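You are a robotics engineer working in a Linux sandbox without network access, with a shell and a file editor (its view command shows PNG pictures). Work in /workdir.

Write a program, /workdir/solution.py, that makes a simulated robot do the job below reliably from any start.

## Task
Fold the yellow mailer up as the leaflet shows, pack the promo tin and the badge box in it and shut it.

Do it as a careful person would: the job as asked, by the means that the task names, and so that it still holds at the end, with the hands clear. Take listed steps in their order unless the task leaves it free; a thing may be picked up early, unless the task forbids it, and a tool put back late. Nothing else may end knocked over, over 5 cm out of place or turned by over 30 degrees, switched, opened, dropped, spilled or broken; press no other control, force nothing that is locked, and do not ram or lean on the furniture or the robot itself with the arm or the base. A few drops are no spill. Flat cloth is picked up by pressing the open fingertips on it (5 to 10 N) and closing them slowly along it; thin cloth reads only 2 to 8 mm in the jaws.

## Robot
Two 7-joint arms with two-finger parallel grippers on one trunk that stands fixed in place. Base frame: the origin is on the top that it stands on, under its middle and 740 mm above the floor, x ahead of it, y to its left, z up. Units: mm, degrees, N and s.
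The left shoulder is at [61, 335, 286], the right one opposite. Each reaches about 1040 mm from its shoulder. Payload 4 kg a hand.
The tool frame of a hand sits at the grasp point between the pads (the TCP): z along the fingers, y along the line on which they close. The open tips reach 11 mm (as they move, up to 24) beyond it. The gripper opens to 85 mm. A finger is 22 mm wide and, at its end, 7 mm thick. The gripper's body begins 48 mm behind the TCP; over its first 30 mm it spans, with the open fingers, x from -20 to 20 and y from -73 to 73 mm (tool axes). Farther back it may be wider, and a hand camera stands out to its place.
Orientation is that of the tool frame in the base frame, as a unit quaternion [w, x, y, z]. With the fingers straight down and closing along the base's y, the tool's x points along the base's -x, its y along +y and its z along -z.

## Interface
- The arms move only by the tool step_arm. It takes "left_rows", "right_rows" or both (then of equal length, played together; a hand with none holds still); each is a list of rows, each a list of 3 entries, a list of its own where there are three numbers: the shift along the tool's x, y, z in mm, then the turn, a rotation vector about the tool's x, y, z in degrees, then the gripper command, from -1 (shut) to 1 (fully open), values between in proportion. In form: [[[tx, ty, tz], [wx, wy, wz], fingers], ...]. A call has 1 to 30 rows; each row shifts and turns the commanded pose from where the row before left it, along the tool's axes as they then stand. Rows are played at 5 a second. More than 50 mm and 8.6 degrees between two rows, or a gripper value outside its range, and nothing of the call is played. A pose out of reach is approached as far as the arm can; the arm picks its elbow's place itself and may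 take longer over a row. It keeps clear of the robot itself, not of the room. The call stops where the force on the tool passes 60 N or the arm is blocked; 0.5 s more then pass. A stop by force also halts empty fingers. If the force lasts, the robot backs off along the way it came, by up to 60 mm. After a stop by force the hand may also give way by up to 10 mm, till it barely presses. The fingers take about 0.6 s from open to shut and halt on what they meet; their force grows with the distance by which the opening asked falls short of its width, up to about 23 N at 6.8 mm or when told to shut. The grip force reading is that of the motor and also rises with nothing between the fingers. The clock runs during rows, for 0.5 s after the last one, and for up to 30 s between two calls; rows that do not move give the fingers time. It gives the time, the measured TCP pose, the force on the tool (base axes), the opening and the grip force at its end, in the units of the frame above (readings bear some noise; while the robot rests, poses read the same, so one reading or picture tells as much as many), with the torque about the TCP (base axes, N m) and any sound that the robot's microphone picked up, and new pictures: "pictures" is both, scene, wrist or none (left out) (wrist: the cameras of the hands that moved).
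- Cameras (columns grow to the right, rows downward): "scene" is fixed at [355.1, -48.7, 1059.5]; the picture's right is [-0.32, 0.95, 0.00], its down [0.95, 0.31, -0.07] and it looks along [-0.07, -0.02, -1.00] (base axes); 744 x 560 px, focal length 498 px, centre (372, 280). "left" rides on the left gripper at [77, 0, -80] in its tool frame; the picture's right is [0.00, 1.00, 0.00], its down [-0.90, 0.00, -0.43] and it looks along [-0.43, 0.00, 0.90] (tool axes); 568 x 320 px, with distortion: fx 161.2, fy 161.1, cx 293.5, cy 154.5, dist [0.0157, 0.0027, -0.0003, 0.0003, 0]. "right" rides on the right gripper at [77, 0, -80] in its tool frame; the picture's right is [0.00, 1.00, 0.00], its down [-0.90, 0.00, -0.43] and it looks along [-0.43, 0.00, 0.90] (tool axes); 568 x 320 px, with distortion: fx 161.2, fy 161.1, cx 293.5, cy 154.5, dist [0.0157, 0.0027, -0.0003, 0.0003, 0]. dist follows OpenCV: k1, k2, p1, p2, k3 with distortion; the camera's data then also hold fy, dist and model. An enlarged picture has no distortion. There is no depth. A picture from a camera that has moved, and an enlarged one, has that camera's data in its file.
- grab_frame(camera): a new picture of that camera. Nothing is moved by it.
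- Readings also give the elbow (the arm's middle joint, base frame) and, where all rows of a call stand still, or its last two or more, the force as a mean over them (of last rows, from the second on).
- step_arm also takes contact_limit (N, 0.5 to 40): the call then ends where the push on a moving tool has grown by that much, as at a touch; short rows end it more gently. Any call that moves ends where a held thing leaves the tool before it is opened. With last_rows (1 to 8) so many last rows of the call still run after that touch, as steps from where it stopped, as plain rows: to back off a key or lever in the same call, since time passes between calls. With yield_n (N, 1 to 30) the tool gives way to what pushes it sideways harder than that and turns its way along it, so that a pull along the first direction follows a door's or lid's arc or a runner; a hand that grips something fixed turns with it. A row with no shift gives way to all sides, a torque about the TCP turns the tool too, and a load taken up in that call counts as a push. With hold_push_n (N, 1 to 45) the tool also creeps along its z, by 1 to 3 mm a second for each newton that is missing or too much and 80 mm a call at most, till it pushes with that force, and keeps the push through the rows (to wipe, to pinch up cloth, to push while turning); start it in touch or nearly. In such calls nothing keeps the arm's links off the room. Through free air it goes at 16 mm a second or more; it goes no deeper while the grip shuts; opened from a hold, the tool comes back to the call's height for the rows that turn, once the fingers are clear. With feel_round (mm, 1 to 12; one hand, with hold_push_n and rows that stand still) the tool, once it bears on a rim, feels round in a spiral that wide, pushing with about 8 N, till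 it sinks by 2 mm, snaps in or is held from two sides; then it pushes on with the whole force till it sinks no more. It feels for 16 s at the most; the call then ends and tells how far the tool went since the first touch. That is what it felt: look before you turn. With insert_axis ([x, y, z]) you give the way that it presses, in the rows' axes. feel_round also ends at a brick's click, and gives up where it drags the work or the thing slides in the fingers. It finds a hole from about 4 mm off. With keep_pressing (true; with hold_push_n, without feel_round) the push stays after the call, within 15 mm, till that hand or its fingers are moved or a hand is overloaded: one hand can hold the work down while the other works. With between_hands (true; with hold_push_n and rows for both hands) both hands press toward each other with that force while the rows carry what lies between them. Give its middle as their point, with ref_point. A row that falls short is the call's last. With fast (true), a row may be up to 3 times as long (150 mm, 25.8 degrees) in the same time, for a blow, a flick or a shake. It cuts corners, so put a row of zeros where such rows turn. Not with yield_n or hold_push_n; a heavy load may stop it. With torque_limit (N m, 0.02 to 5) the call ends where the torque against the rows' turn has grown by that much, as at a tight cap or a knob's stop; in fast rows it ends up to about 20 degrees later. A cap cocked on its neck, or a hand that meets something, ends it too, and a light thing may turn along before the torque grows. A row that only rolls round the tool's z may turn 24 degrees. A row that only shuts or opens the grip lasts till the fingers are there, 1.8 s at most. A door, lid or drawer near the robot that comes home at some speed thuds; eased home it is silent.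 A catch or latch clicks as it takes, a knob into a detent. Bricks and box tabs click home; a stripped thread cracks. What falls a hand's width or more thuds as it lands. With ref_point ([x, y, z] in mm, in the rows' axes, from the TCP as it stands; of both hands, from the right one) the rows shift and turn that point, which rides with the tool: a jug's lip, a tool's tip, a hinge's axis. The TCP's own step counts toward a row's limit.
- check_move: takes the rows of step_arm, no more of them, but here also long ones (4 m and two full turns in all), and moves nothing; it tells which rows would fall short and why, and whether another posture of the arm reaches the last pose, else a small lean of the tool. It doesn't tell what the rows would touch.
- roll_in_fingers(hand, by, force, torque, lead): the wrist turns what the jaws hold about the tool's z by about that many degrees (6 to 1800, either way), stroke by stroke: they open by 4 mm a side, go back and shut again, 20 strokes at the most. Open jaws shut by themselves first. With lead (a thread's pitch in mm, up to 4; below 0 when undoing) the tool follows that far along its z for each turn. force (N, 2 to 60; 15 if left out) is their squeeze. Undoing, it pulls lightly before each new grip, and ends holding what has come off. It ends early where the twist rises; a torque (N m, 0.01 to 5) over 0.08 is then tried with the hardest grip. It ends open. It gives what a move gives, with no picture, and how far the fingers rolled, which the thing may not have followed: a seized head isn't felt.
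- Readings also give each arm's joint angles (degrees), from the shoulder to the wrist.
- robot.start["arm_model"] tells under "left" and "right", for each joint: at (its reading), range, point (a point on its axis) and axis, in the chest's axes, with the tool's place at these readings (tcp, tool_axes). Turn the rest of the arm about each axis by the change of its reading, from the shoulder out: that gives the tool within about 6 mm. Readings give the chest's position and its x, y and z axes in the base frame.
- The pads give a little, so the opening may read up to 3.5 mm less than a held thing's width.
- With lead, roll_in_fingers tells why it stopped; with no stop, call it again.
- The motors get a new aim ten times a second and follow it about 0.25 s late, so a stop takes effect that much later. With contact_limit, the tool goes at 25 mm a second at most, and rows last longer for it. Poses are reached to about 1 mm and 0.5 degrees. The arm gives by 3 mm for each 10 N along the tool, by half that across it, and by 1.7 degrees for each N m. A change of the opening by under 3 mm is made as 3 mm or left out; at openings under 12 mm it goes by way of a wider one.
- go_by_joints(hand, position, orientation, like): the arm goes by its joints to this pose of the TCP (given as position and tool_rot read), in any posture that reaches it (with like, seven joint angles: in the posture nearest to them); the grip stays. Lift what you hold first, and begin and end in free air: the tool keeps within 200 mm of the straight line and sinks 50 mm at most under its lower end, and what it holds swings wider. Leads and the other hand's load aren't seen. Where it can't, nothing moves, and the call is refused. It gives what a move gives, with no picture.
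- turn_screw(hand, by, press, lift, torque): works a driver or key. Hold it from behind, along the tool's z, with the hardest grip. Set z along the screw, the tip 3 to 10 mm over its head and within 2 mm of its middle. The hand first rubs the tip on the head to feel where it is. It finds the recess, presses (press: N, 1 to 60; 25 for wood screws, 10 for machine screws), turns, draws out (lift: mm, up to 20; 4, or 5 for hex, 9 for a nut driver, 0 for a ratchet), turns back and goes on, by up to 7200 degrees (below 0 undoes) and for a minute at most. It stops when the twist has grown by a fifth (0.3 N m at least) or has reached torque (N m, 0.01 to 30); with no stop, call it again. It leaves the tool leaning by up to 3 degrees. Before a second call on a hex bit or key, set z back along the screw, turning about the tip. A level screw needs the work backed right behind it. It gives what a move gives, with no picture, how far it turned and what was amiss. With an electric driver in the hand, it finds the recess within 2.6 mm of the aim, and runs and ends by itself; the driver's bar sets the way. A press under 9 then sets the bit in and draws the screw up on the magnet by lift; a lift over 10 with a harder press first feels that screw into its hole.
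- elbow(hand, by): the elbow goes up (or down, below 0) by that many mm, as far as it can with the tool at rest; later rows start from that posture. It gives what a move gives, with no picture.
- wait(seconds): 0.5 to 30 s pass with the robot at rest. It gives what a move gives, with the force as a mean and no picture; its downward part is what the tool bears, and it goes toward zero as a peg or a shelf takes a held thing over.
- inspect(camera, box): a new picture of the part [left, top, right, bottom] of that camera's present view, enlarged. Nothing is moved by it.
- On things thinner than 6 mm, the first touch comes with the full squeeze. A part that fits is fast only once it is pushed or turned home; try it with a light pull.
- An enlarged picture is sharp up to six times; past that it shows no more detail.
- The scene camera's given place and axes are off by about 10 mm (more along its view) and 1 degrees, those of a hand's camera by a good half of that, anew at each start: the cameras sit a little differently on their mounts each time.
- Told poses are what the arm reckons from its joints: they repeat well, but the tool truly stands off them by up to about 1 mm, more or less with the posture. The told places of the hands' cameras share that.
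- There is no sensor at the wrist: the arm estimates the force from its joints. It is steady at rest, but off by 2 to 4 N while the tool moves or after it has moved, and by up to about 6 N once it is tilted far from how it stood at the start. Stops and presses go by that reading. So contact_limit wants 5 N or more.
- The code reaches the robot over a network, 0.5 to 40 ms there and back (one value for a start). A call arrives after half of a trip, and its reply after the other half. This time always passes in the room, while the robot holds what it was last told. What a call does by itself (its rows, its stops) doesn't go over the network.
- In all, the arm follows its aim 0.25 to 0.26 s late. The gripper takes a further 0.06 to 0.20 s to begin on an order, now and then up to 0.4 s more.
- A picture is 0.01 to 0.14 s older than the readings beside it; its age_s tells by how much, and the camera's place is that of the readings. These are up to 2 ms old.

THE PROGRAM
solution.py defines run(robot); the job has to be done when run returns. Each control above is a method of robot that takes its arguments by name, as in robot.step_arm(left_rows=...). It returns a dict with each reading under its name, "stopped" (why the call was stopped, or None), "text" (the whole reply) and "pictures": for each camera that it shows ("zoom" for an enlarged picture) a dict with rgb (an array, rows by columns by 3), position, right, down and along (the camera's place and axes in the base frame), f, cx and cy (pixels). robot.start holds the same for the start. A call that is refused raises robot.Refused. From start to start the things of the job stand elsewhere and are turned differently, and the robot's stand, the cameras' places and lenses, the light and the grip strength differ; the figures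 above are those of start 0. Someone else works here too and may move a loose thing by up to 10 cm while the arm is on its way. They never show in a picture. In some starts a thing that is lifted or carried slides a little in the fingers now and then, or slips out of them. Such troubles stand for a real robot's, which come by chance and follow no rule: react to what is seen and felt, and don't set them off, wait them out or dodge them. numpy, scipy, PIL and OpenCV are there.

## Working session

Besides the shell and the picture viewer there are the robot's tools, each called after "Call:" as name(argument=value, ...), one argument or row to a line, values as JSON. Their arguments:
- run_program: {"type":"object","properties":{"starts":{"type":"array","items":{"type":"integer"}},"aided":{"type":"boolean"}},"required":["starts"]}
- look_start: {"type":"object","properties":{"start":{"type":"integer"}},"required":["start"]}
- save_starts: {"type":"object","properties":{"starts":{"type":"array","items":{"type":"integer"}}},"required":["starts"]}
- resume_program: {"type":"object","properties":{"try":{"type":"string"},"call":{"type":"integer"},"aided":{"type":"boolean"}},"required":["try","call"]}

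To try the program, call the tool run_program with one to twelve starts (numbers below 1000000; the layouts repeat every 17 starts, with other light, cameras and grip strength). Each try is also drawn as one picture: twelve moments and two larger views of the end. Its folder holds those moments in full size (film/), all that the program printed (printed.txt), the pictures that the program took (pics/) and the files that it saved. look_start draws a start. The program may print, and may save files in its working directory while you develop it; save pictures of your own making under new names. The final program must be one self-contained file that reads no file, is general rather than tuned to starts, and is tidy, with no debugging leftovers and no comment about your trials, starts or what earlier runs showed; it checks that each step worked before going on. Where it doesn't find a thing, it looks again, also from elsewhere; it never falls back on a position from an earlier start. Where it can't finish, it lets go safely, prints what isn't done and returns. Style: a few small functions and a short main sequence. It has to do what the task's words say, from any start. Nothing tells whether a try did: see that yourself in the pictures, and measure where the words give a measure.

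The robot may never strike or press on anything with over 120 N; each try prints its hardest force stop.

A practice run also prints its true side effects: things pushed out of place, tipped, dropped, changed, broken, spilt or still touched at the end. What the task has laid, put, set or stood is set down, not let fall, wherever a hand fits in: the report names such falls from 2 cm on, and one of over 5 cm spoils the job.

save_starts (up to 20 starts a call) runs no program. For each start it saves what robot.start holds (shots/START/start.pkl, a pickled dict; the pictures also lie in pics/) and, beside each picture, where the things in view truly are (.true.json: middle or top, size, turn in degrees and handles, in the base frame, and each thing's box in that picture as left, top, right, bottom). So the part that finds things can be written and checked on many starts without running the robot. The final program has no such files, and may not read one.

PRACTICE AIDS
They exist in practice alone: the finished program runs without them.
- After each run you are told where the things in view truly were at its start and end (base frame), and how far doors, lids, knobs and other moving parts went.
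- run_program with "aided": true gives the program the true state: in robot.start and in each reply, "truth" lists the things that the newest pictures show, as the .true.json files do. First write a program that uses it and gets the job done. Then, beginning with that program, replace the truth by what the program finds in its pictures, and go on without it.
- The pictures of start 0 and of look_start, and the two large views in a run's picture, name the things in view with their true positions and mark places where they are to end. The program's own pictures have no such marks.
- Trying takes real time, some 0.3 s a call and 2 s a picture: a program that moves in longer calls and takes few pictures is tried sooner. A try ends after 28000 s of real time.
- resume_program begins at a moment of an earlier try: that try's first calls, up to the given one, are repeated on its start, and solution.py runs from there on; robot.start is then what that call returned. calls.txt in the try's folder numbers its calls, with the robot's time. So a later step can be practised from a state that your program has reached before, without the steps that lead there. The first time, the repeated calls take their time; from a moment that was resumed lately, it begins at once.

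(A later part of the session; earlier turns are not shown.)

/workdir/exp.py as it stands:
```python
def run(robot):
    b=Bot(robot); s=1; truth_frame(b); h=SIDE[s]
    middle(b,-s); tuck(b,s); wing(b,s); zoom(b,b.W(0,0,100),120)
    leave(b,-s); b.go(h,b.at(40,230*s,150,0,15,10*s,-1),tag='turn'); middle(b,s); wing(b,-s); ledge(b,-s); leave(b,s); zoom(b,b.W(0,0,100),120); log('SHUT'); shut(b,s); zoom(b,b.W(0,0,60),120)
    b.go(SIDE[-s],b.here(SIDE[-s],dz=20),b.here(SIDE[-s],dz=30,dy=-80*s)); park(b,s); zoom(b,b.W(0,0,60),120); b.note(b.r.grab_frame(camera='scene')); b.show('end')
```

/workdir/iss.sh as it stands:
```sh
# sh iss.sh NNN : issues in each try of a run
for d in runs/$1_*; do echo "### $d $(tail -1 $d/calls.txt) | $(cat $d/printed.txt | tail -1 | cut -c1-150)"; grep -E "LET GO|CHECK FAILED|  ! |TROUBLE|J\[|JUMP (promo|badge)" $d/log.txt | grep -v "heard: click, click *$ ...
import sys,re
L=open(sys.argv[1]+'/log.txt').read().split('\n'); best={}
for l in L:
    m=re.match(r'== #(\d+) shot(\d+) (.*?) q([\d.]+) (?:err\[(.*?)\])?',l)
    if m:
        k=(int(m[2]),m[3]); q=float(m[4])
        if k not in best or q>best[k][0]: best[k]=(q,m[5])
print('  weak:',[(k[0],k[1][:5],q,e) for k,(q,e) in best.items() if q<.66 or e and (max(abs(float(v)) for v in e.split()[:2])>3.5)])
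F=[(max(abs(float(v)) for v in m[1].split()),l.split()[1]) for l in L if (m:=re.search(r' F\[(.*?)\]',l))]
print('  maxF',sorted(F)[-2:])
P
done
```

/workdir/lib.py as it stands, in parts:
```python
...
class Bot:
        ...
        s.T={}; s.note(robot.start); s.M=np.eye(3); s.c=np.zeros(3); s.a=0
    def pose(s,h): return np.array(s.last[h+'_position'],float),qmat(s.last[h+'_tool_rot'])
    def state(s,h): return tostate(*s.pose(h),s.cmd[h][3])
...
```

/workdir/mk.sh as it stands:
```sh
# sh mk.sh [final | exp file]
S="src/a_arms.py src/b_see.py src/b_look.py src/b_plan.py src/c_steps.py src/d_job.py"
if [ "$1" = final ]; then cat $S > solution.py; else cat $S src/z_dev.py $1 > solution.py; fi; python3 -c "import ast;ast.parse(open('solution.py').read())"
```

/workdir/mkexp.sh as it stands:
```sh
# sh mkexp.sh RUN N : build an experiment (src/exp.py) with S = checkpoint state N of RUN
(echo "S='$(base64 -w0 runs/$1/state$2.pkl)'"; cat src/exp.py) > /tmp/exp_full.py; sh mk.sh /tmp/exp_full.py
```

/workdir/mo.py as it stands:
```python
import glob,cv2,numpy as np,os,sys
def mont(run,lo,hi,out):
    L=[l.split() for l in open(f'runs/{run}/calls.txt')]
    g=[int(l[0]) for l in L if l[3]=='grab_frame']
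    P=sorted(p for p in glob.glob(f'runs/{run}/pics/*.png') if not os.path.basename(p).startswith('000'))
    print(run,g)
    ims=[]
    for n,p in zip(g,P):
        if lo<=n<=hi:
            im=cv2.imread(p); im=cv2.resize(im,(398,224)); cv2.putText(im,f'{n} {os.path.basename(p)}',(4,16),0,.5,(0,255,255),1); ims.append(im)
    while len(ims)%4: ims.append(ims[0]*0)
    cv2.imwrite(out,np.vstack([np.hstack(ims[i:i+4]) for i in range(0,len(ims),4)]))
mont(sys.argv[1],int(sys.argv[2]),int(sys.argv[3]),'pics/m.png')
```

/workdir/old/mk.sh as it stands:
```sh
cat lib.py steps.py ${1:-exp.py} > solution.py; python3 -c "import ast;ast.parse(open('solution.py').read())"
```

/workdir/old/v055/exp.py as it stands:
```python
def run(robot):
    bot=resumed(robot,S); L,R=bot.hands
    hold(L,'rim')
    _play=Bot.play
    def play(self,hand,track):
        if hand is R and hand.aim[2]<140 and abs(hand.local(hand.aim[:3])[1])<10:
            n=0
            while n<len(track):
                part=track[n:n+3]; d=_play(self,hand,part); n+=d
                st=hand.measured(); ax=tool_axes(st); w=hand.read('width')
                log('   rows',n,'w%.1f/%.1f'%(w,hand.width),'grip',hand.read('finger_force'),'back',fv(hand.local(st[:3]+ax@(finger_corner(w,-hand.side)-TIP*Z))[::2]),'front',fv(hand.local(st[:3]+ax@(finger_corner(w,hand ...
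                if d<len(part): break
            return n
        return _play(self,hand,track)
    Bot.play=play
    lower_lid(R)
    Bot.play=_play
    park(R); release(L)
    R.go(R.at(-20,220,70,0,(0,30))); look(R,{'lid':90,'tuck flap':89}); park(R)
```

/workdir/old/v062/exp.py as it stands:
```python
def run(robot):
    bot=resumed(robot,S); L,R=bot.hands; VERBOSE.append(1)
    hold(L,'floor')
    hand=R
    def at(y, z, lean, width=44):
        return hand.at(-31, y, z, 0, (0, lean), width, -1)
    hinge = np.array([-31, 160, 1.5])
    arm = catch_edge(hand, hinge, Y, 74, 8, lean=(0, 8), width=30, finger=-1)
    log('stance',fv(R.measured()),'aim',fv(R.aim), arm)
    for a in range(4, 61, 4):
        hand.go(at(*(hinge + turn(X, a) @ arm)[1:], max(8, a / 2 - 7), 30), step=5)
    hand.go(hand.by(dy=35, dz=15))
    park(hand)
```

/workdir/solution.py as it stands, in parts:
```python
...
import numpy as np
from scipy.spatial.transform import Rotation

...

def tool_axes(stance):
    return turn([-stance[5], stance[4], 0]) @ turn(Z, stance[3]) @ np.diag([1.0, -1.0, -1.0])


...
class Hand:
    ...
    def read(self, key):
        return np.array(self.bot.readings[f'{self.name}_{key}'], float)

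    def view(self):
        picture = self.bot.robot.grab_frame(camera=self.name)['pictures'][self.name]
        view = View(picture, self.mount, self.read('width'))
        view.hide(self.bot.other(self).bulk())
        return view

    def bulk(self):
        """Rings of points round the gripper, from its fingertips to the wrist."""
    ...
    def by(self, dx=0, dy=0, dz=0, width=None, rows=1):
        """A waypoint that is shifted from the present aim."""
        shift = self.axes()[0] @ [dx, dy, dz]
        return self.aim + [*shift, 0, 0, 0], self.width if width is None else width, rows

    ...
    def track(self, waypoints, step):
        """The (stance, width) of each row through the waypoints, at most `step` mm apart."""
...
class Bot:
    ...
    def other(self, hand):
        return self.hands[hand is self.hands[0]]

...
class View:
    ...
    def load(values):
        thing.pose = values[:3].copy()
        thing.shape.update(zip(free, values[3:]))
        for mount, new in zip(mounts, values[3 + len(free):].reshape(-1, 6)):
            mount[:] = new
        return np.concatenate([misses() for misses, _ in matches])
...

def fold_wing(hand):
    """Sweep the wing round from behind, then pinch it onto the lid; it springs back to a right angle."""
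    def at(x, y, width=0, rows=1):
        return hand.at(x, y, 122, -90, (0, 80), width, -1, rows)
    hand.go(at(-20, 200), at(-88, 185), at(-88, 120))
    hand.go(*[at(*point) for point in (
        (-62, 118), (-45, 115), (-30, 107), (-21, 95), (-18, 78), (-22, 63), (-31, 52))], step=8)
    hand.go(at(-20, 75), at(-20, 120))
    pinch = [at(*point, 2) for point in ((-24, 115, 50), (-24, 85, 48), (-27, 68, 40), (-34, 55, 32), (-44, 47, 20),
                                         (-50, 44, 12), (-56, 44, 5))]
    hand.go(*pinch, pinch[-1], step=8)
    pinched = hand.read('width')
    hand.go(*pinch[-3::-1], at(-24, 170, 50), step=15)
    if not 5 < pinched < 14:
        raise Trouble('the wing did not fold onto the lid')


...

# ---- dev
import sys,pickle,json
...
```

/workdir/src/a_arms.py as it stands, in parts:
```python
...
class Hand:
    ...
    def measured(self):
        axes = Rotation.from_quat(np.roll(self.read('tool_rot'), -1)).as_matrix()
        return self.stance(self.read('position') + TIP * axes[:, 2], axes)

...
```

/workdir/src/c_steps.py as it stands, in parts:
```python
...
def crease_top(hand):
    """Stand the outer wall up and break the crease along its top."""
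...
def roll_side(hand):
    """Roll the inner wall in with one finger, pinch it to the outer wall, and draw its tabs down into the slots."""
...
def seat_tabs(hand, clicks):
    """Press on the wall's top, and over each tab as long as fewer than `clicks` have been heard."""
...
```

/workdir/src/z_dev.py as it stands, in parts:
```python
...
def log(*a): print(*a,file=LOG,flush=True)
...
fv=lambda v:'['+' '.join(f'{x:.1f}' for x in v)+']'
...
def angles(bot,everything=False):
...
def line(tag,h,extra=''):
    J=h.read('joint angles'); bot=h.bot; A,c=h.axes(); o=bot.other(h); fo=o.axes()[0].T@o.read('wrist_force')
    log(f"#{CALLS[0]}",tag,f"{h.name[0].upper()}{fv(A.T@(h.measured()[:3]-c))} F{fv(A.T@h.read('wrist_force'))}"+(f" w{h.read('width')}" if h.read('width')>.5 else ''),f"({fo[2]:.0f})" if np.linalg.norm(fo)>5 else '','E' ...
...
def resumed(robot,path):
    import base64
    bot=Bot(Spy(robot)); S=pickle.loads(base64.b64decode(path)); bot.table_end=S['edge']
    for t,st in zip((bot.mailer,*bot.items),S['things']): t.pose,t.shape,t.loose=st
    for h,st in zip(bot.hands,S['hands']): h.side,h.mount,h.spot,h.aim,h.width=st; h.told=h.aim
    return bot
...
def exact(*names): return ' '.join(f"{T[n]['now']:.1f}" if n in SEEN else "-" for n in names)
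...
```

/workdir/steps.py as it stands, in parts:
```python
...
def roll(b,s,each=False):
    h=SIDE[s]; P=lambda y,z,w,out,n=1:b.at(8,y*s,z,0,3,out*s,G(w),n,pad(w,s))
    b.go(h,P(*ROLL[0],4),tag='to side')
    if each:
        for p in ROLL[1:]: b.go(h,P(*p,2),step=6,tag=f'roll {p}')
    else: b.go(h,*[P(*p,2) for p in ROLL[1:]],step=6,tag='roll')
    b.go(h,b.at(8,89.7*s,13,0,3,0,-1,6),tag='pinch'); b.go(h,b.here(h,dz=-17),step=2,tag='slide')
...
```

Call:
run_program(
  starts=[113,106],
  aided=true,
)

```text
start 113: the program ran to its end; ended at 744 s after 336 calls; force stops 0; side effects: none; picture: runs/071_start113/film.png
truly, at the start (base frame, mm): yellow mailer middle [212.0, -87.0, 2.0], turned 120.0 degrees; promo tin middle [250.0, 265.0, 10.0], turned 152.0 degrees; yellow mailer inside top [209.0, -89.0, 3.0], turned 120.0 degrees; badge box middle [204.0, -335.0, 10.0], turned -37.0 degrees; yellow mailer front wall middle [291.0, -42.0, 2.0], turned to 0.0 degrees (shut 90.0, open 0.0); yellow mailer left inner wall middle [309.0, -255.0, 2.0], turned to 0.0 degrees (shut 90.0, open 0.0); yellow mailer left front ear middle [348.0, -143.0, 2.0], turned to -0.0 degrees (shut 90.0, open 0.0); yellow mailer right front ear middle [232.0, 58.0, 2.0], turned to -0.0 degrees (shut 90.0, open 0.0); yellow mailer left wall top middle [292.0, -226.0, 2.0], turned to 0.0 degrees (shut 90.0, open 0.0)
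truly, at the end (base frame, mm): yellow mailer middle [281.0, -58.0, 2.0], turned -87.0 degrees; promo tin middle [279.0, -14.0, 13.0], turned -87.0 degrees; yellow mailer inside top [285.0, -57.0, 3.0], turned -87.0 degrees; badge box middle [281.0, -103.0, 13.0], turned 92.0 degrees; yellow mailer left wall top middle [276.0, 33.0, 64.0], turned to 92.2 degrees (shut 90.0, open 0.0); yellow mailer right wall top middle [285.0, -148.0, 64.0], turned to 92.6 degrees (shut 90.0, open 0.0); yellow mailer left outer wall middle [276.0, 36.0, 33.0], turned to 89.6 degrees (shut 90.0, open 0.0); yellow mailer right outer wall middle [285.0, -151.0, 33.0], turned to 89.6 degrees (shut 90.0, open 0.0); yellow mailer left lid wing middle [277.0, 23.0, 39.0], turned to 93.7 degrees (shut 90.0, open 0.0); yellow mailer right lid wing middle [285.0, -139.0, 39.0], turned to 91.2 degrees (shut 90.0, open 0.0); yellow mailer right back ear middle [317.0, -146.0, 31.0], turned to 89.5 degrees (shut 90.0, open 0.0); yellow mailer left inner wall middle [276.0, 29.0, 33.0], turned to 87.1 degrees (shut 90.0, open 0.0); yellow mailer right inner wall middle [285.0, -144.0, 33.0], turned to 86.7 degrees (shut 90.0, open 0.0); yellow mailer lid middle [281.0, -58.0, 62.0], turned to 91.2 degrees (shut 90.0, open 0.0); yellow mailer back wall middle [339.0, -55.0, 33.0], turned to 91.0 degrees (shut 90.0, open 0.0); yellow mailer tuck flap middle [224.0, -60.0, 32.0], turned to 88.4 degrees (shut 90.0, open 0.0)
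truly, parts that move: yellow mailer front wall turns from 90 (shut) to 0 (open) degrees: 0 at the start, 0 to 113.1 on the way, 89.3 at the end; yellow mailer left inner wall turns from 90 (shut) to 0 (open) degrees: 0 at the start, 0 to 108.3 on the way, 87.1 at the end; yellow mailer left front ear turns from 90 (shut) to 0 (open) degrees: -0 at the start, -0 to 172 on the way, 89.5 at the end; yellow mailer right front ear turns from 90 (shut) to 0 (open) degrees: -0 at the start, -1.3 to 171.6 on the way, 89.5 at the end; yellow mailer left wall top turns from 90 (shut) to 0 (open) degrees: 0 at the start, 0 to 93.9 on the way, 92.2 at the end; yellow mailer right inner wall turns from 90 (shut) to 0 (open) degrees: 0 at the start, 0 to 110 on the way, 86.7 at the end; yellow mailer right wall top turns from 90 (shut) to 0 (open) degrees: 0 at the start, -0.3 to 94.1 on the way, 92.6 at the end; yellow mailer left outer wall turns from 90 (shut) to 0 (open) degrees: -0 at the start, -0.1 to 104 on the way, 89.6 at the end
The mailer is folded, packed and shut.

start 106: the program ran to its end; ended at 764 s after 355 calls; force stops 0; side effects: none; picture: runs/071_start106/film.png
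truly, at the start (base frame, mm): yellow mailer middle [285.0, -117.0, 2.0], turned 117.0 degrees; promo tin middle [145.0, 207.0, 10.0], turned -63.0 degrees; yellow mailer inside top [281.0, -119.0, 3.0], turned 117.0 degrees; badge box middle [228.0, -387.0, 10.0], turned -40.0 degrees; yellow mailer right front ear middle [311.0, 27.0, 2.0], turned to -0.0 degrees (shut 90.0, open 0.0); yellow mailer front wall middle [365.0, -76.0, 2.0], turned to 0.0 degrees (shut 90.0, open 0.0); yellow mailer right outer wall middle [228.0, -6.0, 2.0], turned to -0.0 degrees (shut 90.0, open 0.0); yellow mailer right wall top middle [212.0, 25.0, 2.0], turned to 0.0 degrees (shut 90.0, open 0.0); yellow mailer left front ear middle [417.0, -180.0, 2.0], turned to -0.0 degrees (shut 90.0, open 0.0); yellow mailer right inner wall middle [197.0, 56.0, 2.0], turned to 0.0 degrees (shut 90.0, open 0.0); yellow mailer right back ear middle [153.0, -54.0, 2.0], turned to 0.0 degrees (shut 90.0, open 0.0); yellow mailer left outer wall middle [342.0, -229.0, 2.0], turned to -0.0 degrees (shut 90.0, open 0.0); yellow mailer back wall middle [204.0, -159.0, 2.0], turned to -0.0 degrees (shut 90.0, open 0.0); yellow mailer left inner wall middle [373.0, -290.0, 2.0], turned to 0.0 degrees (shut 90.0, open 0.0); yellow mailer left wall top middle [358.0, -260.0, 2.0], turned to 0.0 degrees (shut 90.0, open 0.0); yellow mailer left back ear middle [258.0, -261.0, 2.0], turned to 0.0 degrees (shut 90.0, open 0.0)
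truly, at the end (base frame, mm): yellow mailer middle [333.0, -20.0, 2.0], turned -89.0 degrees; promo tin middle [335.0, 25.0, 13.0], turned 90.0 degrees; yellow mailer inside top [337.0, -20.0, 3.0], turned -89.0 degrees; badge box middle [335.0, -64.0, 13.0], turned 92.0 degrees; yellow mailer left wall top middle [332.0, 70.0, 64.0], turned to 92.1 degrees (shut 90.0, open 0.0); yellow mailer right wall top middle [335.0, -110.0, 64.0], turned to 92.7 degrees (shut 90.0, open 0.0); yellow mailer left outer wall middle [332.0, 74.0, 33.0], turned to 89.6 degrees (shut 90.0, open 0.0); yellow mailer right outer wall middle [335.0, -113.0, 33.0], turned to 89.6 degrees (shut 90.0, open 0.0); yellow mailer left lid wing middle [332.0, 61.0, 39.0], turned to 93.2 degrees (shut 90.0, open 0.0); yellow mailer right lid wing middle [335.0, -101.0, 39.0], turned to 92.5 degrees (shut 90.0, open 0.0); yellow mailer right back ear middle [367.0, -109.0, 31.0], turned to 89.5 degrees (shut 90.0, open 0.0); yellow mailer left inner wall middle [332.0, 66.0, 33.0], turned to 87.3 degrees (shut 90.0, open 0.0); yellow mailer right inner wall middle [334.0, -106.0, 33.0], turned to 86.7 degrees (shut 90.0, open 0.0); yellow mailer lid middle [334.0, -20.0, 62.0], turned to 91.2 degrees (shut 90.0, open 0.0); yellow mailer back wall middle [392.0, -19.0, 33.0], turned to 91.0 degrees (shut 90.0, open 0.0); green patch lead middle [293.0, 390.0, 3.0]
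truly, parts that move: yellow mailer right front ear turns from 90 (shut) to 0 (open) degrees: -0 at the start, -0 to 172 on the way, 89.5 at the end; yellow mailer front wall turns from 90 (shut) to 0 (open) degrees: 0 at the start, 0 to 111.1 on the way, 89.3 at the end; yellow mailer right outer wall turns from 90 (shut) to 0 (open) degrees: -0 at the start, -0.1 to 103 on the way, 89.6 at the end; yellow mailer right wall top turns from 90 (shut) to 0 (open) degrees: 0 at the start, -0.4 to 94.3 on the way, 92.7 at the end; yellow mailer left front ear turns from 90 (shut) to 0 (open) degrees: -0 at the start, -0 to 172 on the way, 89.5 at the end; yellow mailer right inner wall turns from 90 (shut) to 0 (open) degrees: 0 at the start, 0 to 109.3 on the way, 86.7 at the end; yellow mailer right back ear turns from 90 (shut) to 0 (open) degrees: 0 at the start, 0 to 162.5 on the way, 89.5 at the end; yellow mailer left outer wall turns from 90 (shut) to 0 (open) degrees: -0 at the start, -0.1 to 105.3 on the way, 89.6 at the end
The mailer is folded, packed and shut.
```

View /workdir/pics/m.png

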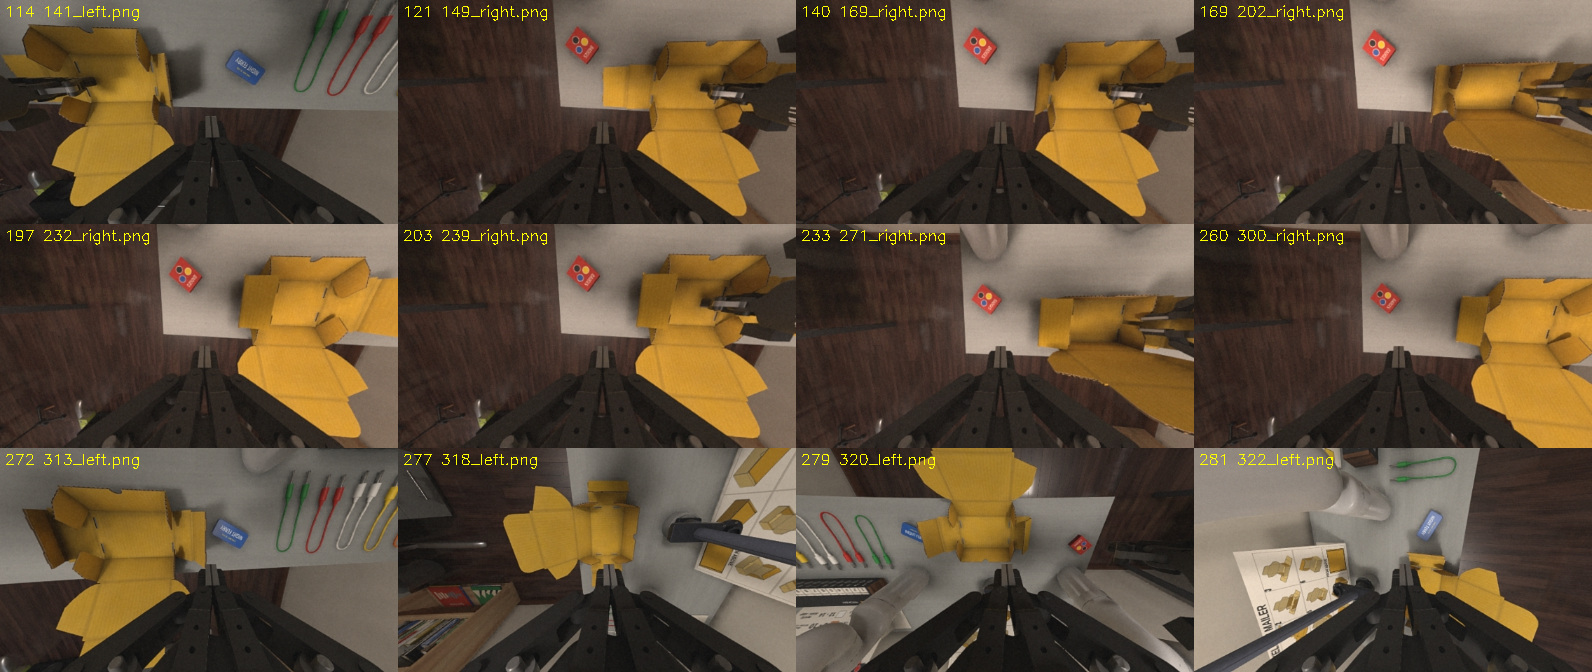

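```bash
cd /workdir && sh iss.sh 071 170 12 | cut -c1-300; grep -n "CHECKPOINT" runs/071_start113/log.txt; awk '/CHECKPOINT.*lock_side/{c++} c==1' runs/071_start113/log.txt | cut -c1-200 | head -60
```

```text
### runs/071_start106 355 763.7 s step_arm | The mailer is folded, packed and shut.
   ! t344.0 stopped in row 5 (left hand): the held thing left the tool; the commanded pose is now the measured one 
   JUMP promo tin [145.0, 206.0, 10.0] -113.0 -> [181.0, 243.0, 10.0] -113.0
   JUMP promo tin [181.0, 243.0, 10.0] -113.0 -> [199.0, 261.0, 10.0] -114.0
  weak: []
  maxF [(37.4, 'roll_side+10'), (39.2, 'hold+8')]
### runs/071_start113 336 743.7 s step_arm | The mailer is folded, packed and shut.
   ! t343.0 stopped in row 4 (left hand): the held thing left the tool; the commanded pose is now the measured one 
#329 park+5 R[-20.3 220.4 200.1] F[-2.6 -0.4 -3.1] (23) E[0.3 -0.4 0.4 0.0 0.1 -0.1]   J[7, 7, -5, 116, 1, 66, 171]
#336 park+5 R[-19.4 219.8 200.4] F[-0.4 -0.8 -1.8]  E[-0.6 0.2 0.7 0.2 0.4 -0.3]  M[-2,1,2|-0|0] J[9, 8, -4, 116, 0, 67, 171]
  weak: [(22, 'maile', 0.83, '-2.6 -3.9 0.9'), (23, 'maile', 0.84, '-5.1 -3.0 0.6'), (24, 'maile', 0.68, '-4.4 -0.5 -1.2')]
  maxF [(34.1, 'seat_tabs+4'), (37.5, 'hold+8')]
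13:CHECKPOINT 16 fold
27:CHECKPOINT 43 fold_front_and_back
44:CHECKPOINT 59 fold
55:CHECKPOINT 71 fold
61:CHECKPOINT 76 fold
67:CHECKPOINT 81 fold
78:CHECKPOINT 93 fold
84:CHECKPOINT 98 fold
95:CHECKPOINT 116 fold
111:CHECKPOINT 142 lock_side
150:CHECKPOINT 196 lock_side
173:CHECKPOINT 227 pack
191:CHECKPOINT 248 pack
209:CHECKPOINT 267 fold
218:CHECKPOINT 282 fold
226:CHECKPOINT 289 fold
239:CHECKPOINT 304 shut
CHECKPOINT 142 lock_side
#144 brace_walls+4 R[81.0 49.6 26.5] F[-1.0 -0.3 0.7] w64.8 (25)   M[-1,-2,2|1|0] 
#145 brace_walls+5 R[57.4 50.6 32.6] F[-3.0 3.3 6.3] w2.8 (25)   fw=91 
#146 brace_walls+13 L[2.1 46.5 129.1] F[-0.5 0.4 -0.9] (6)   M[0,-3,2|1|0] 
#148 brace_walls+14 L[-61.0 96.1 71.5] F[-1.6 0.4 -2.2] w18.0 (5)   M[1,-3,2|1|0] 
#153 brace_walls+16 L[-62.9 94.6 66.4] F[-1.2 1.4 9.6] w20.8   bear True bw=35 M[1,-3,2|1|0] 
   ! t343.0 stopped in row 4 (left hand): the held thing left the tool; the commanded pose is now the measured one 
#155 brace_walls+19 L[-7.8 87.5 54.3] F[-0.8 -0.3 5.6] w18.4 (7)   bw=87 lbe=91 M[1,-2,2|1|0] 
#156 brace_walls+21 L[-2.9 86.9 51.4] F[-2.1 -0.2 8.8] w18.4    bw=91 rbe=88 M[1,-2,2|1|0] 
#160 brace_walls+22 L[-3.9 87.0 49.3] F[-2.3 1.5 20.7] w19.2   bear True M[1,-2,2|1|0] 
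#161 brace_walls+23 R[58.6 49.5 171.1] F[-0.5 -0.6 -2.5] w24.0 (21)   lid=-6 M[1,-2,2|1|0] 
#163 park+5 R[-21.3 219.5 199.5] F[-0.2 -1.3 -2.1] (19) E[1.3 0.6 -0.2 0.1 0.4 -0.0]  M[1,-2,2|1|0] 
#164 brace_walls+28 L[-3.3 86.8 49.2] F[-2.1 0.5 15.8] w20.4    M[1,-2,2|1|0] 
#165 brace_walls+28 L[-3.1 86.7 49.1] F[-2.0 0.6 15.6] w20.4    M[1,-2,2|1|0] 
#166 brace_walls+28 L[-2.5 87.0 48.9] F[-2.4 0.3 11.0] w20.4    M[1,-2,2|1|0] 
#167 brace_walls+28 L[-2.4 87.3 49.0] F[-1.4 -0.3 9.1] w20.0    M[1,-2,2|1|0] 
#168 brace_walls+28 L[-1.9 87.8 49.3] F[-1.1 -0.1 6.9] w19.6    M[1,-2,2|1|0] 
#169 brace_walls+28 L[-1.9 87.8 49.3] F[-1.0 -0.1 6.8] w19.6    M[1,-2,2|1|0] 
#170 brace_walls+28 L[-1.2 88.5 50.2] F[0.4 0.3 5.6] w19.2    lid=-3 M[1,-2,2|1|0] 
#171 brace_walls+28 L[-0.9 88.6 50.6] F[-0.0 0.7 5.8] w19.2    M[1,-2,2|1|0] 
#172 brace_walls+28 L[-0.7 88.9 51.9] F[-0.6 0.7 4.3] w18.0    M[1,-2,2|1|0] 
== #173 shot22 mailer q0.83 err[-2.6 -3.9 0.9] lbe79/90 rbe70 lfe88 rfe87 liw21 riw14/24 low54/47 row52 bw85 fw92 lid5/-1
#174 crease_top+4 R[8.9 164.4 57.2] F[-0.3 -1.6 -0.6]    M[-3,-4,2|-1|0] 
#175 crease_top+5 R[9.5 77.1 71.0] F[0.9 2.7 8.1] (5)   rfe=90 riw=46 row=90 rwt=42 M[-3,-5,2|-2|0] 
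#176 crease_top+6 R[9.3 75.9 74.2] F[1.1 -0.4 0.0] (5)   riw=28 row=83 rwt=57 M[-3,-5,2|-2|0] 
#177 crease_top+7 R[9.0 180.1 89.1] F[0.5 -1.0 -0.1] (5)   fw=89 riw=24 row=49 rwt=44 M[-3,-5,2|-2|0] 
#178 roll_side+4 R[8.5 208.6 61.3] F[-0.0 -1.8 1.1] w70.0 (5)   M[-3,-5,2|-2|0] 
#180 roll_side+5 R[8.9 88.8 16.2] F[-0.3 -5.0 4.8] w12.8    lbe=87 lfe=84 low=46 riw=106 row=90 rwt=70 M[-4,0,2|-1|0] 
#181 roll_side+9 R[8.9 90.9 15.9] F[-1.3 -1.2 3.8] w9.6 (5)   riw=110 M[-4,0,2|-1|0] 
   ! t399.8  heard: click, click
#185 roll_side+10 R[8.5 90.6 4.5] F[-1.0 0.7 23.5] w9.6 (5)  bear False riw=99 rwt=81 M[-4,0,2|-1|0] 
#186 roll_side+11 R[8.5 90.7 4.4] F[-3.2 -2.0 2.1] w9.6 (5)   M[-4,0,2|-1|0] 
#187 roll_side+12 R[9.0 75.1 91.4] F[0.1 -1.5 0.8] w50.4 (5)   M[-3,0,2|-1|0] 
#188 seat_tabs+3 R[8.1 89.9 70.6] F[1.4 -1.3 0.7] (5)   M[-3,0,2|-1|0] 
#191 seat_tabs+4 R[7.2 88.3 64.9] F[0.7 0.4 34.1]   bear True riw=86 rwt=94 M[-3,0,2|-1|0] 
#193 park+5 L[-19.1 219.2 199.2] F[-0.8 0.6 -2.7] (35) E[-0.8 -0.8 -0.4 -0.3 0.3 0.0]  M[-3,0,2|-1|0] 
#194 release+3 R[7.4 89.5 109.7] F[0.8 0.0 -0.6]    M[-3,0,2|-1|0] 
#195 park+5 R[-18.8 221.6 199.5] F[-0.3 -1.0 -0.8]  E[-1.1 -1.7 -0.2 0.0 0.1 -0.2]  M[-3,0,2|-1|0] 
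== #196 shot23 mailer q0.84 err[-5.1 -3.0 0.6] lbe81 rbe83/90 lfe87 rfe88 liw21/26 riw90 low62/44 row80/90 rwt90 bw82 fw93 lid8
```

```bash
cd /workdir && cat runs/070_start113/pics/202_right.json; echo; cat ov.py; cat src/exp.py | head -40
```

```text
{"position": [260.7, -276.2, 312.5], "right": [-0.0411, 0.9987, -0.0284], "down": [0.9548, 0.0476, 0.2934], "along": [0.2943, -0.0151, -0.9556], "f": 161.2, "cx": 293.5, "cy": 154.5, "fy": 161.1, "dist": [0.0157, 0.0027, -0.0003, 0.0003, 0], "model": "radial", "age_s": 0.045}
"""python3 ov.py RUN n n n ... : overlay the believed state on saved shots"""
import sys,pickle,cv2,numpy as np
src=''.join(open(f'/workdir/src/{f}.py').read() for f in ('a_arms','b_see','b_look','b_plan','c_steps','d_job'))
exec(src)
def shot(run,n):
    s=pickle.load(open(f'/workdir/runs/{run}/shot{n:03d}.pkl','rb')); s['pic']['rgb']=cv2.imdecode(np.frombuffer(s['pic']['rgb'],np.uint8),1); return s
def things(s):
    T=[Mailer(),*things_to_pack()]
    for t,(p,sh,lo) in zip(T,s['state']): t.pose,t.loose=p.copy(),set(lo); t.shape.update(sh)
    return T
def mkview(s):
    v=View(s['pic'],s['mount'].copy(),s['width'])
    if 'bulk' in s: v.hide(s['bulk'])
    return v
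def draw(v,T,tag=''):
    im=np.ascontiguousarray(v.rgb.astype(np.uint8)); 
    cs,_=cv2.findContours(np.uint8(v.clear<.5),cv2.RETR_LIST,cv2.CHAIN_APPROX_NONE); cv2.drawContours(im,cs,-1,(255,0,255),1)
    for t in T:
        for f in t.faces(v.eye): cv2.polylines(im,[np.int32(8*v.project(f)-4)],True,(0,255,0) if t.name=='mailer' else (0,255,255),1,cv2.LINE_AA,shift=3)
    cv2.putText(im,tag,(4,14),0,.5,(255,255,255),1); return im
def save(ims,cols=2,name='/workdir/pics/s.png'):
    while len(ims)%cols: ims.append(ims[0]*0)
    cv2.imwrite(name,np.vstack([np.hstack(ims[i:i+cols]) for i in range(0,len(ims),cols)])[...,::-1])
if __name__=='__main__':
    ims=[]
    for n in sys.argv[2:]:
        s=shot(sys.argv[1],int(n.rstrip('r'))); ims.append(draw(mkview(s),[] if n.endswith('r') else things(s),f"{n} {s['tag']} {s['hand']}"))
    save(ims)
def run(robot):
    bot=resumed(robot,S); L,R=bot.hands; tin,box=bot.items
    for h in bot.hands: h.aim=h.told=h.measured()
    L.width=0; L.load=tin
    let_go(bot)
    pack(bot,tin); pack(bot,box); fold_flaps(bot); shut(bot)
```

```bash
cd /workdir && cat > replay.py <<'E'
"""python3 replay.py RUN [last_call] : run the try's own solution.py offline on its saved pictures (ideal arms); saves beliefs"""
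import sys,glob,json,os,cv2,numpy as np,pickle,copy
run=sys.argv[1]; last=int(sys.argv[2]) if len(sys.argv)>2 else 9999
D=f'/workdir/runs/{run}'
G={}; exec(open(D+'/solution.py').read().split('# ---- dev')[0],G)
calls=[int(l.split()[0]) for l in open(D+'/calls.txt') if 'grab_frame' in l]
P=sorted(p for p in glob.glob(D+'/pics/*.png') if not os.path.basename(p).startswith('000'))
class End(BaseException): pass
class Fake:
    class Refused(Exception): pass
    start={f'{n}_{k}':v for n,s in(('left',1),('right',-1)) for k,v in dict(position=[420,260*s,274],tool_rot=[0,0,1,0],wrist_force=[0,0,0],width=85,elbow=[0,0,600]).items()}
    start.update({'left_joint angles':[0,20,0,0,0,0,0],'right_joint angles':[0,20,0,0,0,0,0]})
    k=-1
    def grab_frame(s,camera):
        s.k+=1
        if s.k>=len(P) or calls[s.k]>last: raise End
        assert camera in P[s.k],(camera,P[s.k])
        d=json.load(open(P[s.k][:-4]+'.json')); d['rgb']=cv2.imread(P[s.k])[...,::-1].copy(); return dict(pictures={camera:d})
R=Fake(); Hand=G['Hand']; B=[]; OUT=[]
def go(h,*w,step=30):
    t=h.track(w,step); st,wd=t[-1]; h.aim=h.told=st; h.width=wd; A=G['tool_axes'](st); f=sys._getframe(1).f_code.co_name
    if wd==0 and f in('drag','brace_walls') : wd=3
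    if wd==0 and h.load or f=='pick' and wd==0: wd=48
    if f=='fold_wing' and wd==5: wd=9
    h.bot.readings.update({h.name+'_position':st[:3]-24*A[:,2],h.name+'_tool_rot':np.roll(G['Rotation'].from_matrix(A).as_quat(),1),h.name+'_width':wd})
def bear(h,d,f,give=.3,most=25): go(h,h.by(*(5*np.array(d,float)))); return True
Hand.go=go; Hand.bear=bear; Hand.home=lambda h:None
_init=G['Bot'].__init__
def init(b,r): _init(b,r); B.append(b)
G['Bot'].__init__=init
_view=Hand.view
def view(h):
    v=_view(h); bot=h.bot
    OUT.append(dict(call=calls[R.k],hand=h.name,view=(v.picture,h.mount.copy(),h.read('width'),bot.other(h).bulk()),before=[(t.pose.copy(),dict(t.shape),set(t.loose)) for t in (bot.mailer,*bot.items)],hands=[(x.side,x.mount.copy(),x.spot,x.aim,x.width) for x in bot.hands],edge=bot.table_end)); return v
Hand.view=view
_fit=G['fit']
ab=lambda k:(''.join(w[0] for w in k.split()) if isinstance(k,str) else ('r' if k[1]>0 else 'l')+''.join(w[0] for w in k[0].split()))
def fit(t,v,*a):
    q=_fit(t,v,*a); OUT[-1]['after']=[(x.pose.copy(),dict(x.shape),set(x.loose)) for x in (B[0].mailer,*B[0].items)]
    if q>.2 or len(v)<3: print(f'#{calls[R.k]} {t.name} q{q:.2f}',t.pose.round(1),' '.join(f'{ab(k)}{t.shape[k]:.0f}' for k in sorted(t.loose,key=str)),('mounts',[m.round(2).tolist() for m in a[0]]) if a else '',flush=True)
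    return q
G['fit']=fit
_lg=G['let_go']
def lg(b): print('LET GO',repr(sys.exc_info()[1])); _lg(b)
G['let_go']=lg
try: G['run'](R)
except End: pass
finally: pickle.dump(OUT,open(f'/tmp/replay_{run}.pkl','wb'))
print('edge',B[0].table_end)
E
time python3 replay.py 070_start113 2>&1 | cut -c1-260; grep "^==" runs/071_start113/log.txt | head -32 | cut -c1-200
```

```text
#15 mailer q0.41 [215.1 -91.5  29.9]  
#15 mailer q0.97 [213.3 -88.3  30.1]  ('mounts', [[-7.39, 5.86, -2.35, -0.47, 0.33, 0.25], [1.19, 0.7, -8.43, -0.09, -0.01, -0.18]])
#15 promo tin q0.81 [249.4 264.   62.4]  
#15 badge box q0.94 [ 205.4 -336.3   54.3]  
#23 mailer q0.98 [212.3 -88.9  30.2]  
#41 mailer q0.99 [209.9 -90.7  29.4] fw56 
#45 mailer q0.99 [209.4 -90.1  29.5] fw55 
#55 mailer q0.95 [288.9 -61.7 180.2] fw55 
#57 mailer q0.97 [288.9 -61.8 180.2] fw56 ('mounts', [[-8.48, 7.05, -1.81, -0.28, 0.47, 0.28], [0.75, 1.93, -8.44, 0.08, 0.05, -0.17]])
#62 mailer q0.98 [289.  -61.5 180.2] fw55 
#69 mailer q0.98 [290.2 -61.1 181.3] bw47 fw56 
#74 mailer q0.97 [290.6 -60.7 181.6] rbe85 bw39 fw56 
#79 mailer q0.97 [292.8 -57.5 182.7] rbe86 rfe86 bw39 fw47 
#86 mailer q0.98 [292.3 -57.  182.8] rbe82 rfe87 bw39 fw47 
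#91 mailer q0.99 [291.9 -56.5 182.7] lbe85 rbe83 rfe89 bw39 fw48 
#96 mailer q0.98 [292.3 -57.1 182.8] lbe86 rbe82 lfe86 rfe90 bw39 fw46 
#114 mailer q0.89 [292.2 -56.8 183.1] lbe86 rbe81 lfe88 rfe91 liw23 low52 bw40 fw48 
#121 mailer q0.94 [292.  -56.6 182.9] lbe83 rbe81 lfe88 rfe92 liw23 low52 bw39 fw47 
#140 mailer q0.94 [291.1 -57.7 182.5] lbe79 rbe82 lfe88 rfe93 liw23 riw11 low52 row55 bw40 fw50 
#169 mailer q0.81 [287.8 -59.  183. ] lbe80 rbe82 lfe89 rfe92 liw23 riw10 low54 row55 bw80 fw94 l5 
#197 mailer q0.83 [258.7 -65.4 180.7] lbe82 rbe83 lfe87 rfe93 liw21 riw87 low52 row48 rwt91 bw46 fw58 l-1 
#197 mailer q0.84 [258.4 -65.6 180.6] lbe82 rbe83 lfe86 rfe93 liw22 riw87 low52 row49 rwt90 bw46 fw58 l-1 
#203 mailer q0.84 [257.8 -65.1 180.6] lbe81 rbe83 lfe86 rfe94 liw22 riw82 low52 row48 rwt89 bw45 fw59 l-0 
#233 mailer q0.81 [253.2 -68.6 182.4] lbe82 rbe83 lfe85 rfe96 liw22 riw78 low52 row50 rwt86 bw81 fw94 l7 
#233 mailer q0.81 [254.4 -68.8 182.3] lbe81 rbe83 lfe88 rfe93 liw22 riw81 low52 row50 rwt89 bw82 fw96 l6 
#260 mailer q0.42 [251.3 -38.5 180.4] lbe81 rbe83 lfe88 rfe93 liw22 riw90 low53 row91 rwt90 bw61 fw54 l3 
#260 mailer q0.42 [251.3 -38.5 180.4] lbe81 rbe83 lfe88 rfe93 liw22 riw90 low53 row91 rwt90 bw61 fw54 l3 
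#260 mailer q0.07 [280.4  29.9 153.3] lbe81 rbe83 lfe88 rfe93 liw22 riw90 low52 row90 rwt90 bw66 fw53 l6 
#260 mailer q0.23 [250.7 -64.5 180.6] lbe81 rbe83 lfe88 rfe93 liw22 riw90 low52 row104 rwt90 bw108 fw-3 l6 
#260 mailer q0.23 [250.7 -64.5 180.6] lbe81 rbe83 lfe88 rfe93 liw22 riw90 low52 row104 rwt90 bw108 fw-3 l6 
#260 mailer q0.05 [277.5  -3.2 137. ] lbe81 rbe83 lfe88 rfe93 liw22 riw90 low52 row104 rwt90 bw107 fw1 l5 
#260 mailer q0.42 [251.3 -38.5 180.4] lbe81 rbe83 lfe88 rfe93 liw22 riw90 low53 row91 rwt90 bw61 fw54 l3 
#260 mailer q0.42 [251.3 -38.5 180.4] lbe81 rbe83 lfe88 rfe93 liw22 riw90 low53 row91 rwt90 bw61 fw54 l3 
#260 mailer q0.07 [280.4  29.9 153.3] lbe81 rbe83 lfe88 rfe93 liw22 riw90 low52 row90 rwt90 bw66 fw53 l6 
#260 mailer q0.43 [250.  -38.6 180.4] lbe81 rbe82 lfe88 rfe93 liw22 riw90 low52 row90 rwt90 bw59 fw56 l5 
#260 mailer q0.43 [250.  -38.6 180.4] lbe81 rbe82 lfe88 rfe93 liw22 riw90 low52 row90 rwt90 bw59 fw56 l5 
#260 mailer q0.08 [281.2  50.6 142.7] lbe81 rbe83 lfe88 rfe93 liw22 riw90 low52 row90 rwt90 bw53 fw57 l6 
#272 mailer q0.16 [254.8 -25.  180.1] lbe81 lfe88 liw28 low52 l5 
#272 mailer q0.16 [254.8 -25.  180.1] lbe81 lfe88 liw28 low52 l5 
#272 mailer q0.05 [278.4  10.1 224.9] lbe81 lfe88 liw22 low52 l5 
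#272 mailer q0.10 [224.4 -24.9 182. ] lbe81 lfe88 liw28 low56 l5 
#272 mailer q0.10 [224.4 -24.9 182. ] lbe81 lfe88 liw28 low56 l5 
#272 mailer q0.17 [206.   24.6 190.6] lbe81 lfe88 liw28 low53 l6 
#272 mailer q0.16 [254.8 -25.  180.1] lbe81 lfe88 liw28 low52 l5 
#272 mailer q0.16 [254.8 -25.  180.1] lbe81 lfe88 liw28 low52 l5 
#272 mailer q0.05 [278.4  10.1 224.9] lbe81 lfe88 liw22 low52 l5 
LET GO None
#281 mailer q0.21 [ 272.1   34.2 -169.3] lbe82 lfe87 liw26 low50 l-1 
LET GO Trouble('the mailer is nowhere to be seen')
edge 365
== #16 shot5 mailer q0.40 err[3.2 -4.4 -0.1]
== #16 shot5 mailer q0.97 err[1.3 -1.4 0.2]
== #16 shot5 promo tin q0.84 err[-0.4 -1.1 0.6]
== #16 shot5 badge box q0.95 err[1.4 -1.3 1.2]
== #23 shot6 mailer q0.99 err[0.1 -2.0 0.2]
== #43 shot7 mailer q0.99 err[-0.9 -1.6 0.0] fw56
== #47 shot8 mailer q0.99 err[-1.8 -1.7 0.0] fw55
== #57 shot9 mailer q0.96 err[0.6 -2.6 0.4] fw55
== #59 shot11 mailer q0.97 err[0.9 -2.1 0.4] fw55
== #64 shot12 mailer q0.97 err[0.9 -2.0 0.4] fw55
== #71 shot13 mailer q0.97 err[0.5 -1.5 0.4] bw47 fw55
== #76 shot14 mailer q0.97 err[0.4 -1.1 -0.3] rbe85 bw38 fw55
== #81 shot15 mailer q0.98 err[0.5 -2.3 0.7] rbe86 rfe86 bw38 fw47
== #88 shot16 mailer q0.98 err[0.5 -1.7 -0.2] rbe80 rfe85 bw38 fw46
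== #93 shot17 mailer q0.98 err[0.2 -1.7 -0.2] lbe86 rbe80 rfe84 bw39 fw46
== #98 shot18 mailer q0.99 err[0.7 -1.6 -0.2] lbe86 rbe81 lfe86 rfe84 bw39 fw44
== #116 shot19 mailer q0.94 err[0.1 -2.1 0.1] lbe87 rbe80 lfe88 rfe84 liw21 low53 bw39 fw46
== #123 shot20 mailer q0.99 err[0.2 -1.4 -0.2] lbe82 rbe79 lfe88 rfe85 liw21 low53 bw39 fw46
== #142 shot21 mailer q0.93 err[-0.7 -2.1 -0.6] lbe78 rbe69/82 lfe88 rfe86 liw21 riw13/24 low53 row54/48 bw39 fw49
== #173 shot22 mailer q0.83 err[-2.6 -3.9 0.9] lbe79/90 rbe70 lfe88 rfe87 liw21 riw14/24 low54/47 row52 bw85 fw92 lid5/-1
== #196 shot23 mailer q0.84 err[-5.1 -3.0 0.6] lbe81 rbe83/90 lfe87 rfe88 liw21/26 riw90 low62/44 row80/90 rwt90 bw82 fw93 lid8
== #201 shot24 mailer q0.68 err[-4.4 -0.5 -1.2] lbe80 lfe89 liw16/26 low51 lid-3
== #201 shot24 mailer q0.68 err[-4.4 -0.5 -1.2] lbe80 lfe89 liw16/26 low51 lid-3
== #201 shot24 mailer q0.25 err[59.8 -1.7 40.3] lbe81 lfe87 liw28 low66 lid12/-1
== #227 shot25 mailer q0.77 err[-1.7 -0.9 -0.1] lbe86 lfe89 liw90 low88 lwt90 lid-3
== #230 shot26 promo tin q0.96 err[-1.4 -1.1 0.1]
== #232 shot27 promo tin q1.00 err[-1.9 -1.1 0.3]
== #237 shot28 mailer q0.81 err[-1.1 -1.1 0.4] lid-3
== #238 shot29 promo tin q1.00 inhand[0.3 2.4 -0.4] height-2 pitch0
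== #243 shot30 mailer q0.77 err[-1.7 -0.8 0.1] lid-3
== #248 shot33 promo tin q0.94 err[0.9 -2.2 -0.2]
== #250 shot34 badge box q0.98 err[-0.2 -1.2 0.2]
real	0m29.997s
user	0m26.384s
sys	0m4.097s
```

```bash
cd /workdir
cat > mkst.py <<'E'
"""python3 mkst.py RUN CALL : state file from the offline replay (belief after that picture)"""
import sys,pickle
O=pickle.load(open(f'/tmp/replay_{sys.argv[1]}.pkl','rb')); o=[o for o in O if o['call']==int(sys.argv[2])][0]
pickle.dump(dict(things=o['after'],hands=o['hands'],edge=o['edge']),open(f'/workdir/runs/{sys.argv[1]}/state{sys.argv[2]}.pkl','wb'))
E
python3 mkst.py 070_start113 169
cat > src/exp.py <<'E'
def run(robot):
    bot=resumed(robot,S); L,R=bot.hands; VERBOSE.append(1)
    for h in bot.hands: h.aim=h.told=h.measured()
    log('true',T['yellow mailer']); line('start',L,angles(bot,True)); line('start',R)
    go0=Hand.go
    def go(h,*w,step=30):
        if len(w)>10:
            for x in w: go0(h,x,step=step); log('      ',exact('front wall','back wall','right front ear','right back ear','right outer wall','right wall top','right inner wall'),fv(T['yellow mailer']['centre']))
        else: go0(h,*w,step=step)
    clicks=bot.clicks+2
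    crease_top(R); log(exact('front wall','back wall','right front ear','right back ear','right outer wall','right wall top','right inner wall'))
    roll_side(R); log(exact('front wall','back wall','right front ear','right back ear','right outer wall','right wall top','right inner wall'))
    seat_tabs(R,clicks); log(exact('front wall','back wall','right front ear','right back ear','right outer wall','right wall top','right inner wall'))
    R.view(); L.view()
E
sh mkexp.sh 070_start113 169
```

```text
(no output)
```

Call:
resume_program(
  try="070_start113",
  call=169,
  aided=true,
)

```text
start 113: the program ran to its end; ended at 412 s after 21 calls; force stops 0; side effects: mailer left front ear is still touched; mailer left back ear is still touched; mailer right roll is still touched; picture: runs/072_start113/film.png
truly, at the start (base frame, mm): yellow mailer middle [212.0, -87.0, 2.0], turned 120.0 degrees; promo tin middle [250.0, 265.0, 10.0], turned 152.0 degrees; yellow mailer inside top [209.0, -89.0, 3.0], turned 120.0 degrees; badge box middle [204.0, -335.0, 10.0], turned -37.0 degrees; yellow mailer front wall middle [291.0, -42.0, 2.0], turned to 0.0 degrees (shut 90.0, open 0.0); yellow mailer left inner wall middle [309.0, -255.0, 2.0], turned to 0.0 degrees (shut 90.0, open 0.0); yellow mailer left front ear middle [348.0, -143.0, 2.0], turned to -0.0 degrees (shut 90.0, open 0.0); yellow mailer right front ear middle [232.0, 58.0, 2.0], turned to -0.0 degrees (shut 90.0, open 0.0); yellow mailer left wall top middle [292.0, -226.0, 2.0], turned to 0.0 degrees (shut 90.0, open 0.0)
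truly, at the end (base frame, mm): yellow mailer middle [290.0, -58.0, 2.0], turned -87.0 degrees; promo tin middle [250.0, 265.0, 10.0], turned 152.0 degrees; yellow mailer inside top [294.0, -58.0, 3.0], turned -87.0 degrees; badge box middle [204.0, -335.0, 10.0], turned -37.0 degrees; yellow mailer right wall top middle [294.0, -147.0, 64.0], turned to 89.7 degrees (shut 90.0, open 0.0); yellow mailer left front ear middle [252.0, 33.0, 33.0], turned to 84.5 degrees (shut 90.0, open 0.0); yellow mailer left wall top middle [284.0, 82.0, 49.0], turned to 1.2 degrees (shut 90.0, open 0.0); yellow mailer left back ear middle [322.0, 33.0, 34.0], turned to 91.6 degrees (shut 90.0, open 0.0); yellow mailer right inner wall middle [294.0, -144.0, 33.0], turned to 90.7 degrees (shut 90.0, open 0.0); yellow mailer left outer wall middle [285.0, 57.0, 24.0], turned to 45.4 degrees (shut 90.0, open 0.0); yellow mailer right outer wall middle [294.0, -151.0, 33.0], turned to 90.4 degrees (shut 90.0, open 0.0); yellow mailer left inner wall middle [283.0, 93.0, 81.0], turned to 25.8 degrees (shut 90.0, open 0.0); yellow mailer left lid wing middle [357.0, 50.0, 122.0], turned to -1.4 degrees (shut 90.0, open 0.0); yellow mailer right lid wing middle [366.0, -160.0, 122.0], turned to -0.4 degrees (shut 90.0, open 0.0); yellow mailer front wall middle [230.0, -61.0, 33.0], turned to 88.2 degrees (shut 90.0, open 0.0); yellow mailer back wall middle [352.0, -55.0, 33.0], turned to 84.3 degrees (shut 90.0, open 0.0)
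truly, parts that move: yellow mailer front wall turns from 90 (shut) to 0 (open) degrees: 0 at the start, 0 to 113.7 on the way, 88.2 at the end; yellow mailer left inner wall turns from 90 (shut) to 0 (open) degrees: 0 at the start, 0 to 58 on the way, 25.8 at the end; yellow mailer left front ear turns from 90 (shut) to 0 (open) degrees: -0 at the start, -0 to 171.9 on the way, 84.5 at the end; yellow mailer right front ear turns from 90 (shut) to 0 (open) degrees: -0 at the start, -0 to 171.8 on the way, 90 at the end; yellow mailer left wall top turns from 90 (shut) to 0 (open) degrees: 0 at the start, -0.1 to 6.2 on the way, 1.2 at the end; yellow mailer right inner wall turns from 90 (shut) to 0 (open) degrees: 0 at the start, 0 to 110.7 on the way, 90.7 at the end; yellow mailer right wall top turns from 90 (shut) to 0 (open) degrees: 0 at the start, 0 to 89.7 on the way, 89.7 at the end; yellow mailer left outer wall turns from 90 (shut) to 0 (open) degrees: -0 at the start, -0.1 to 103.7 on the way, 45.4 at the end
```

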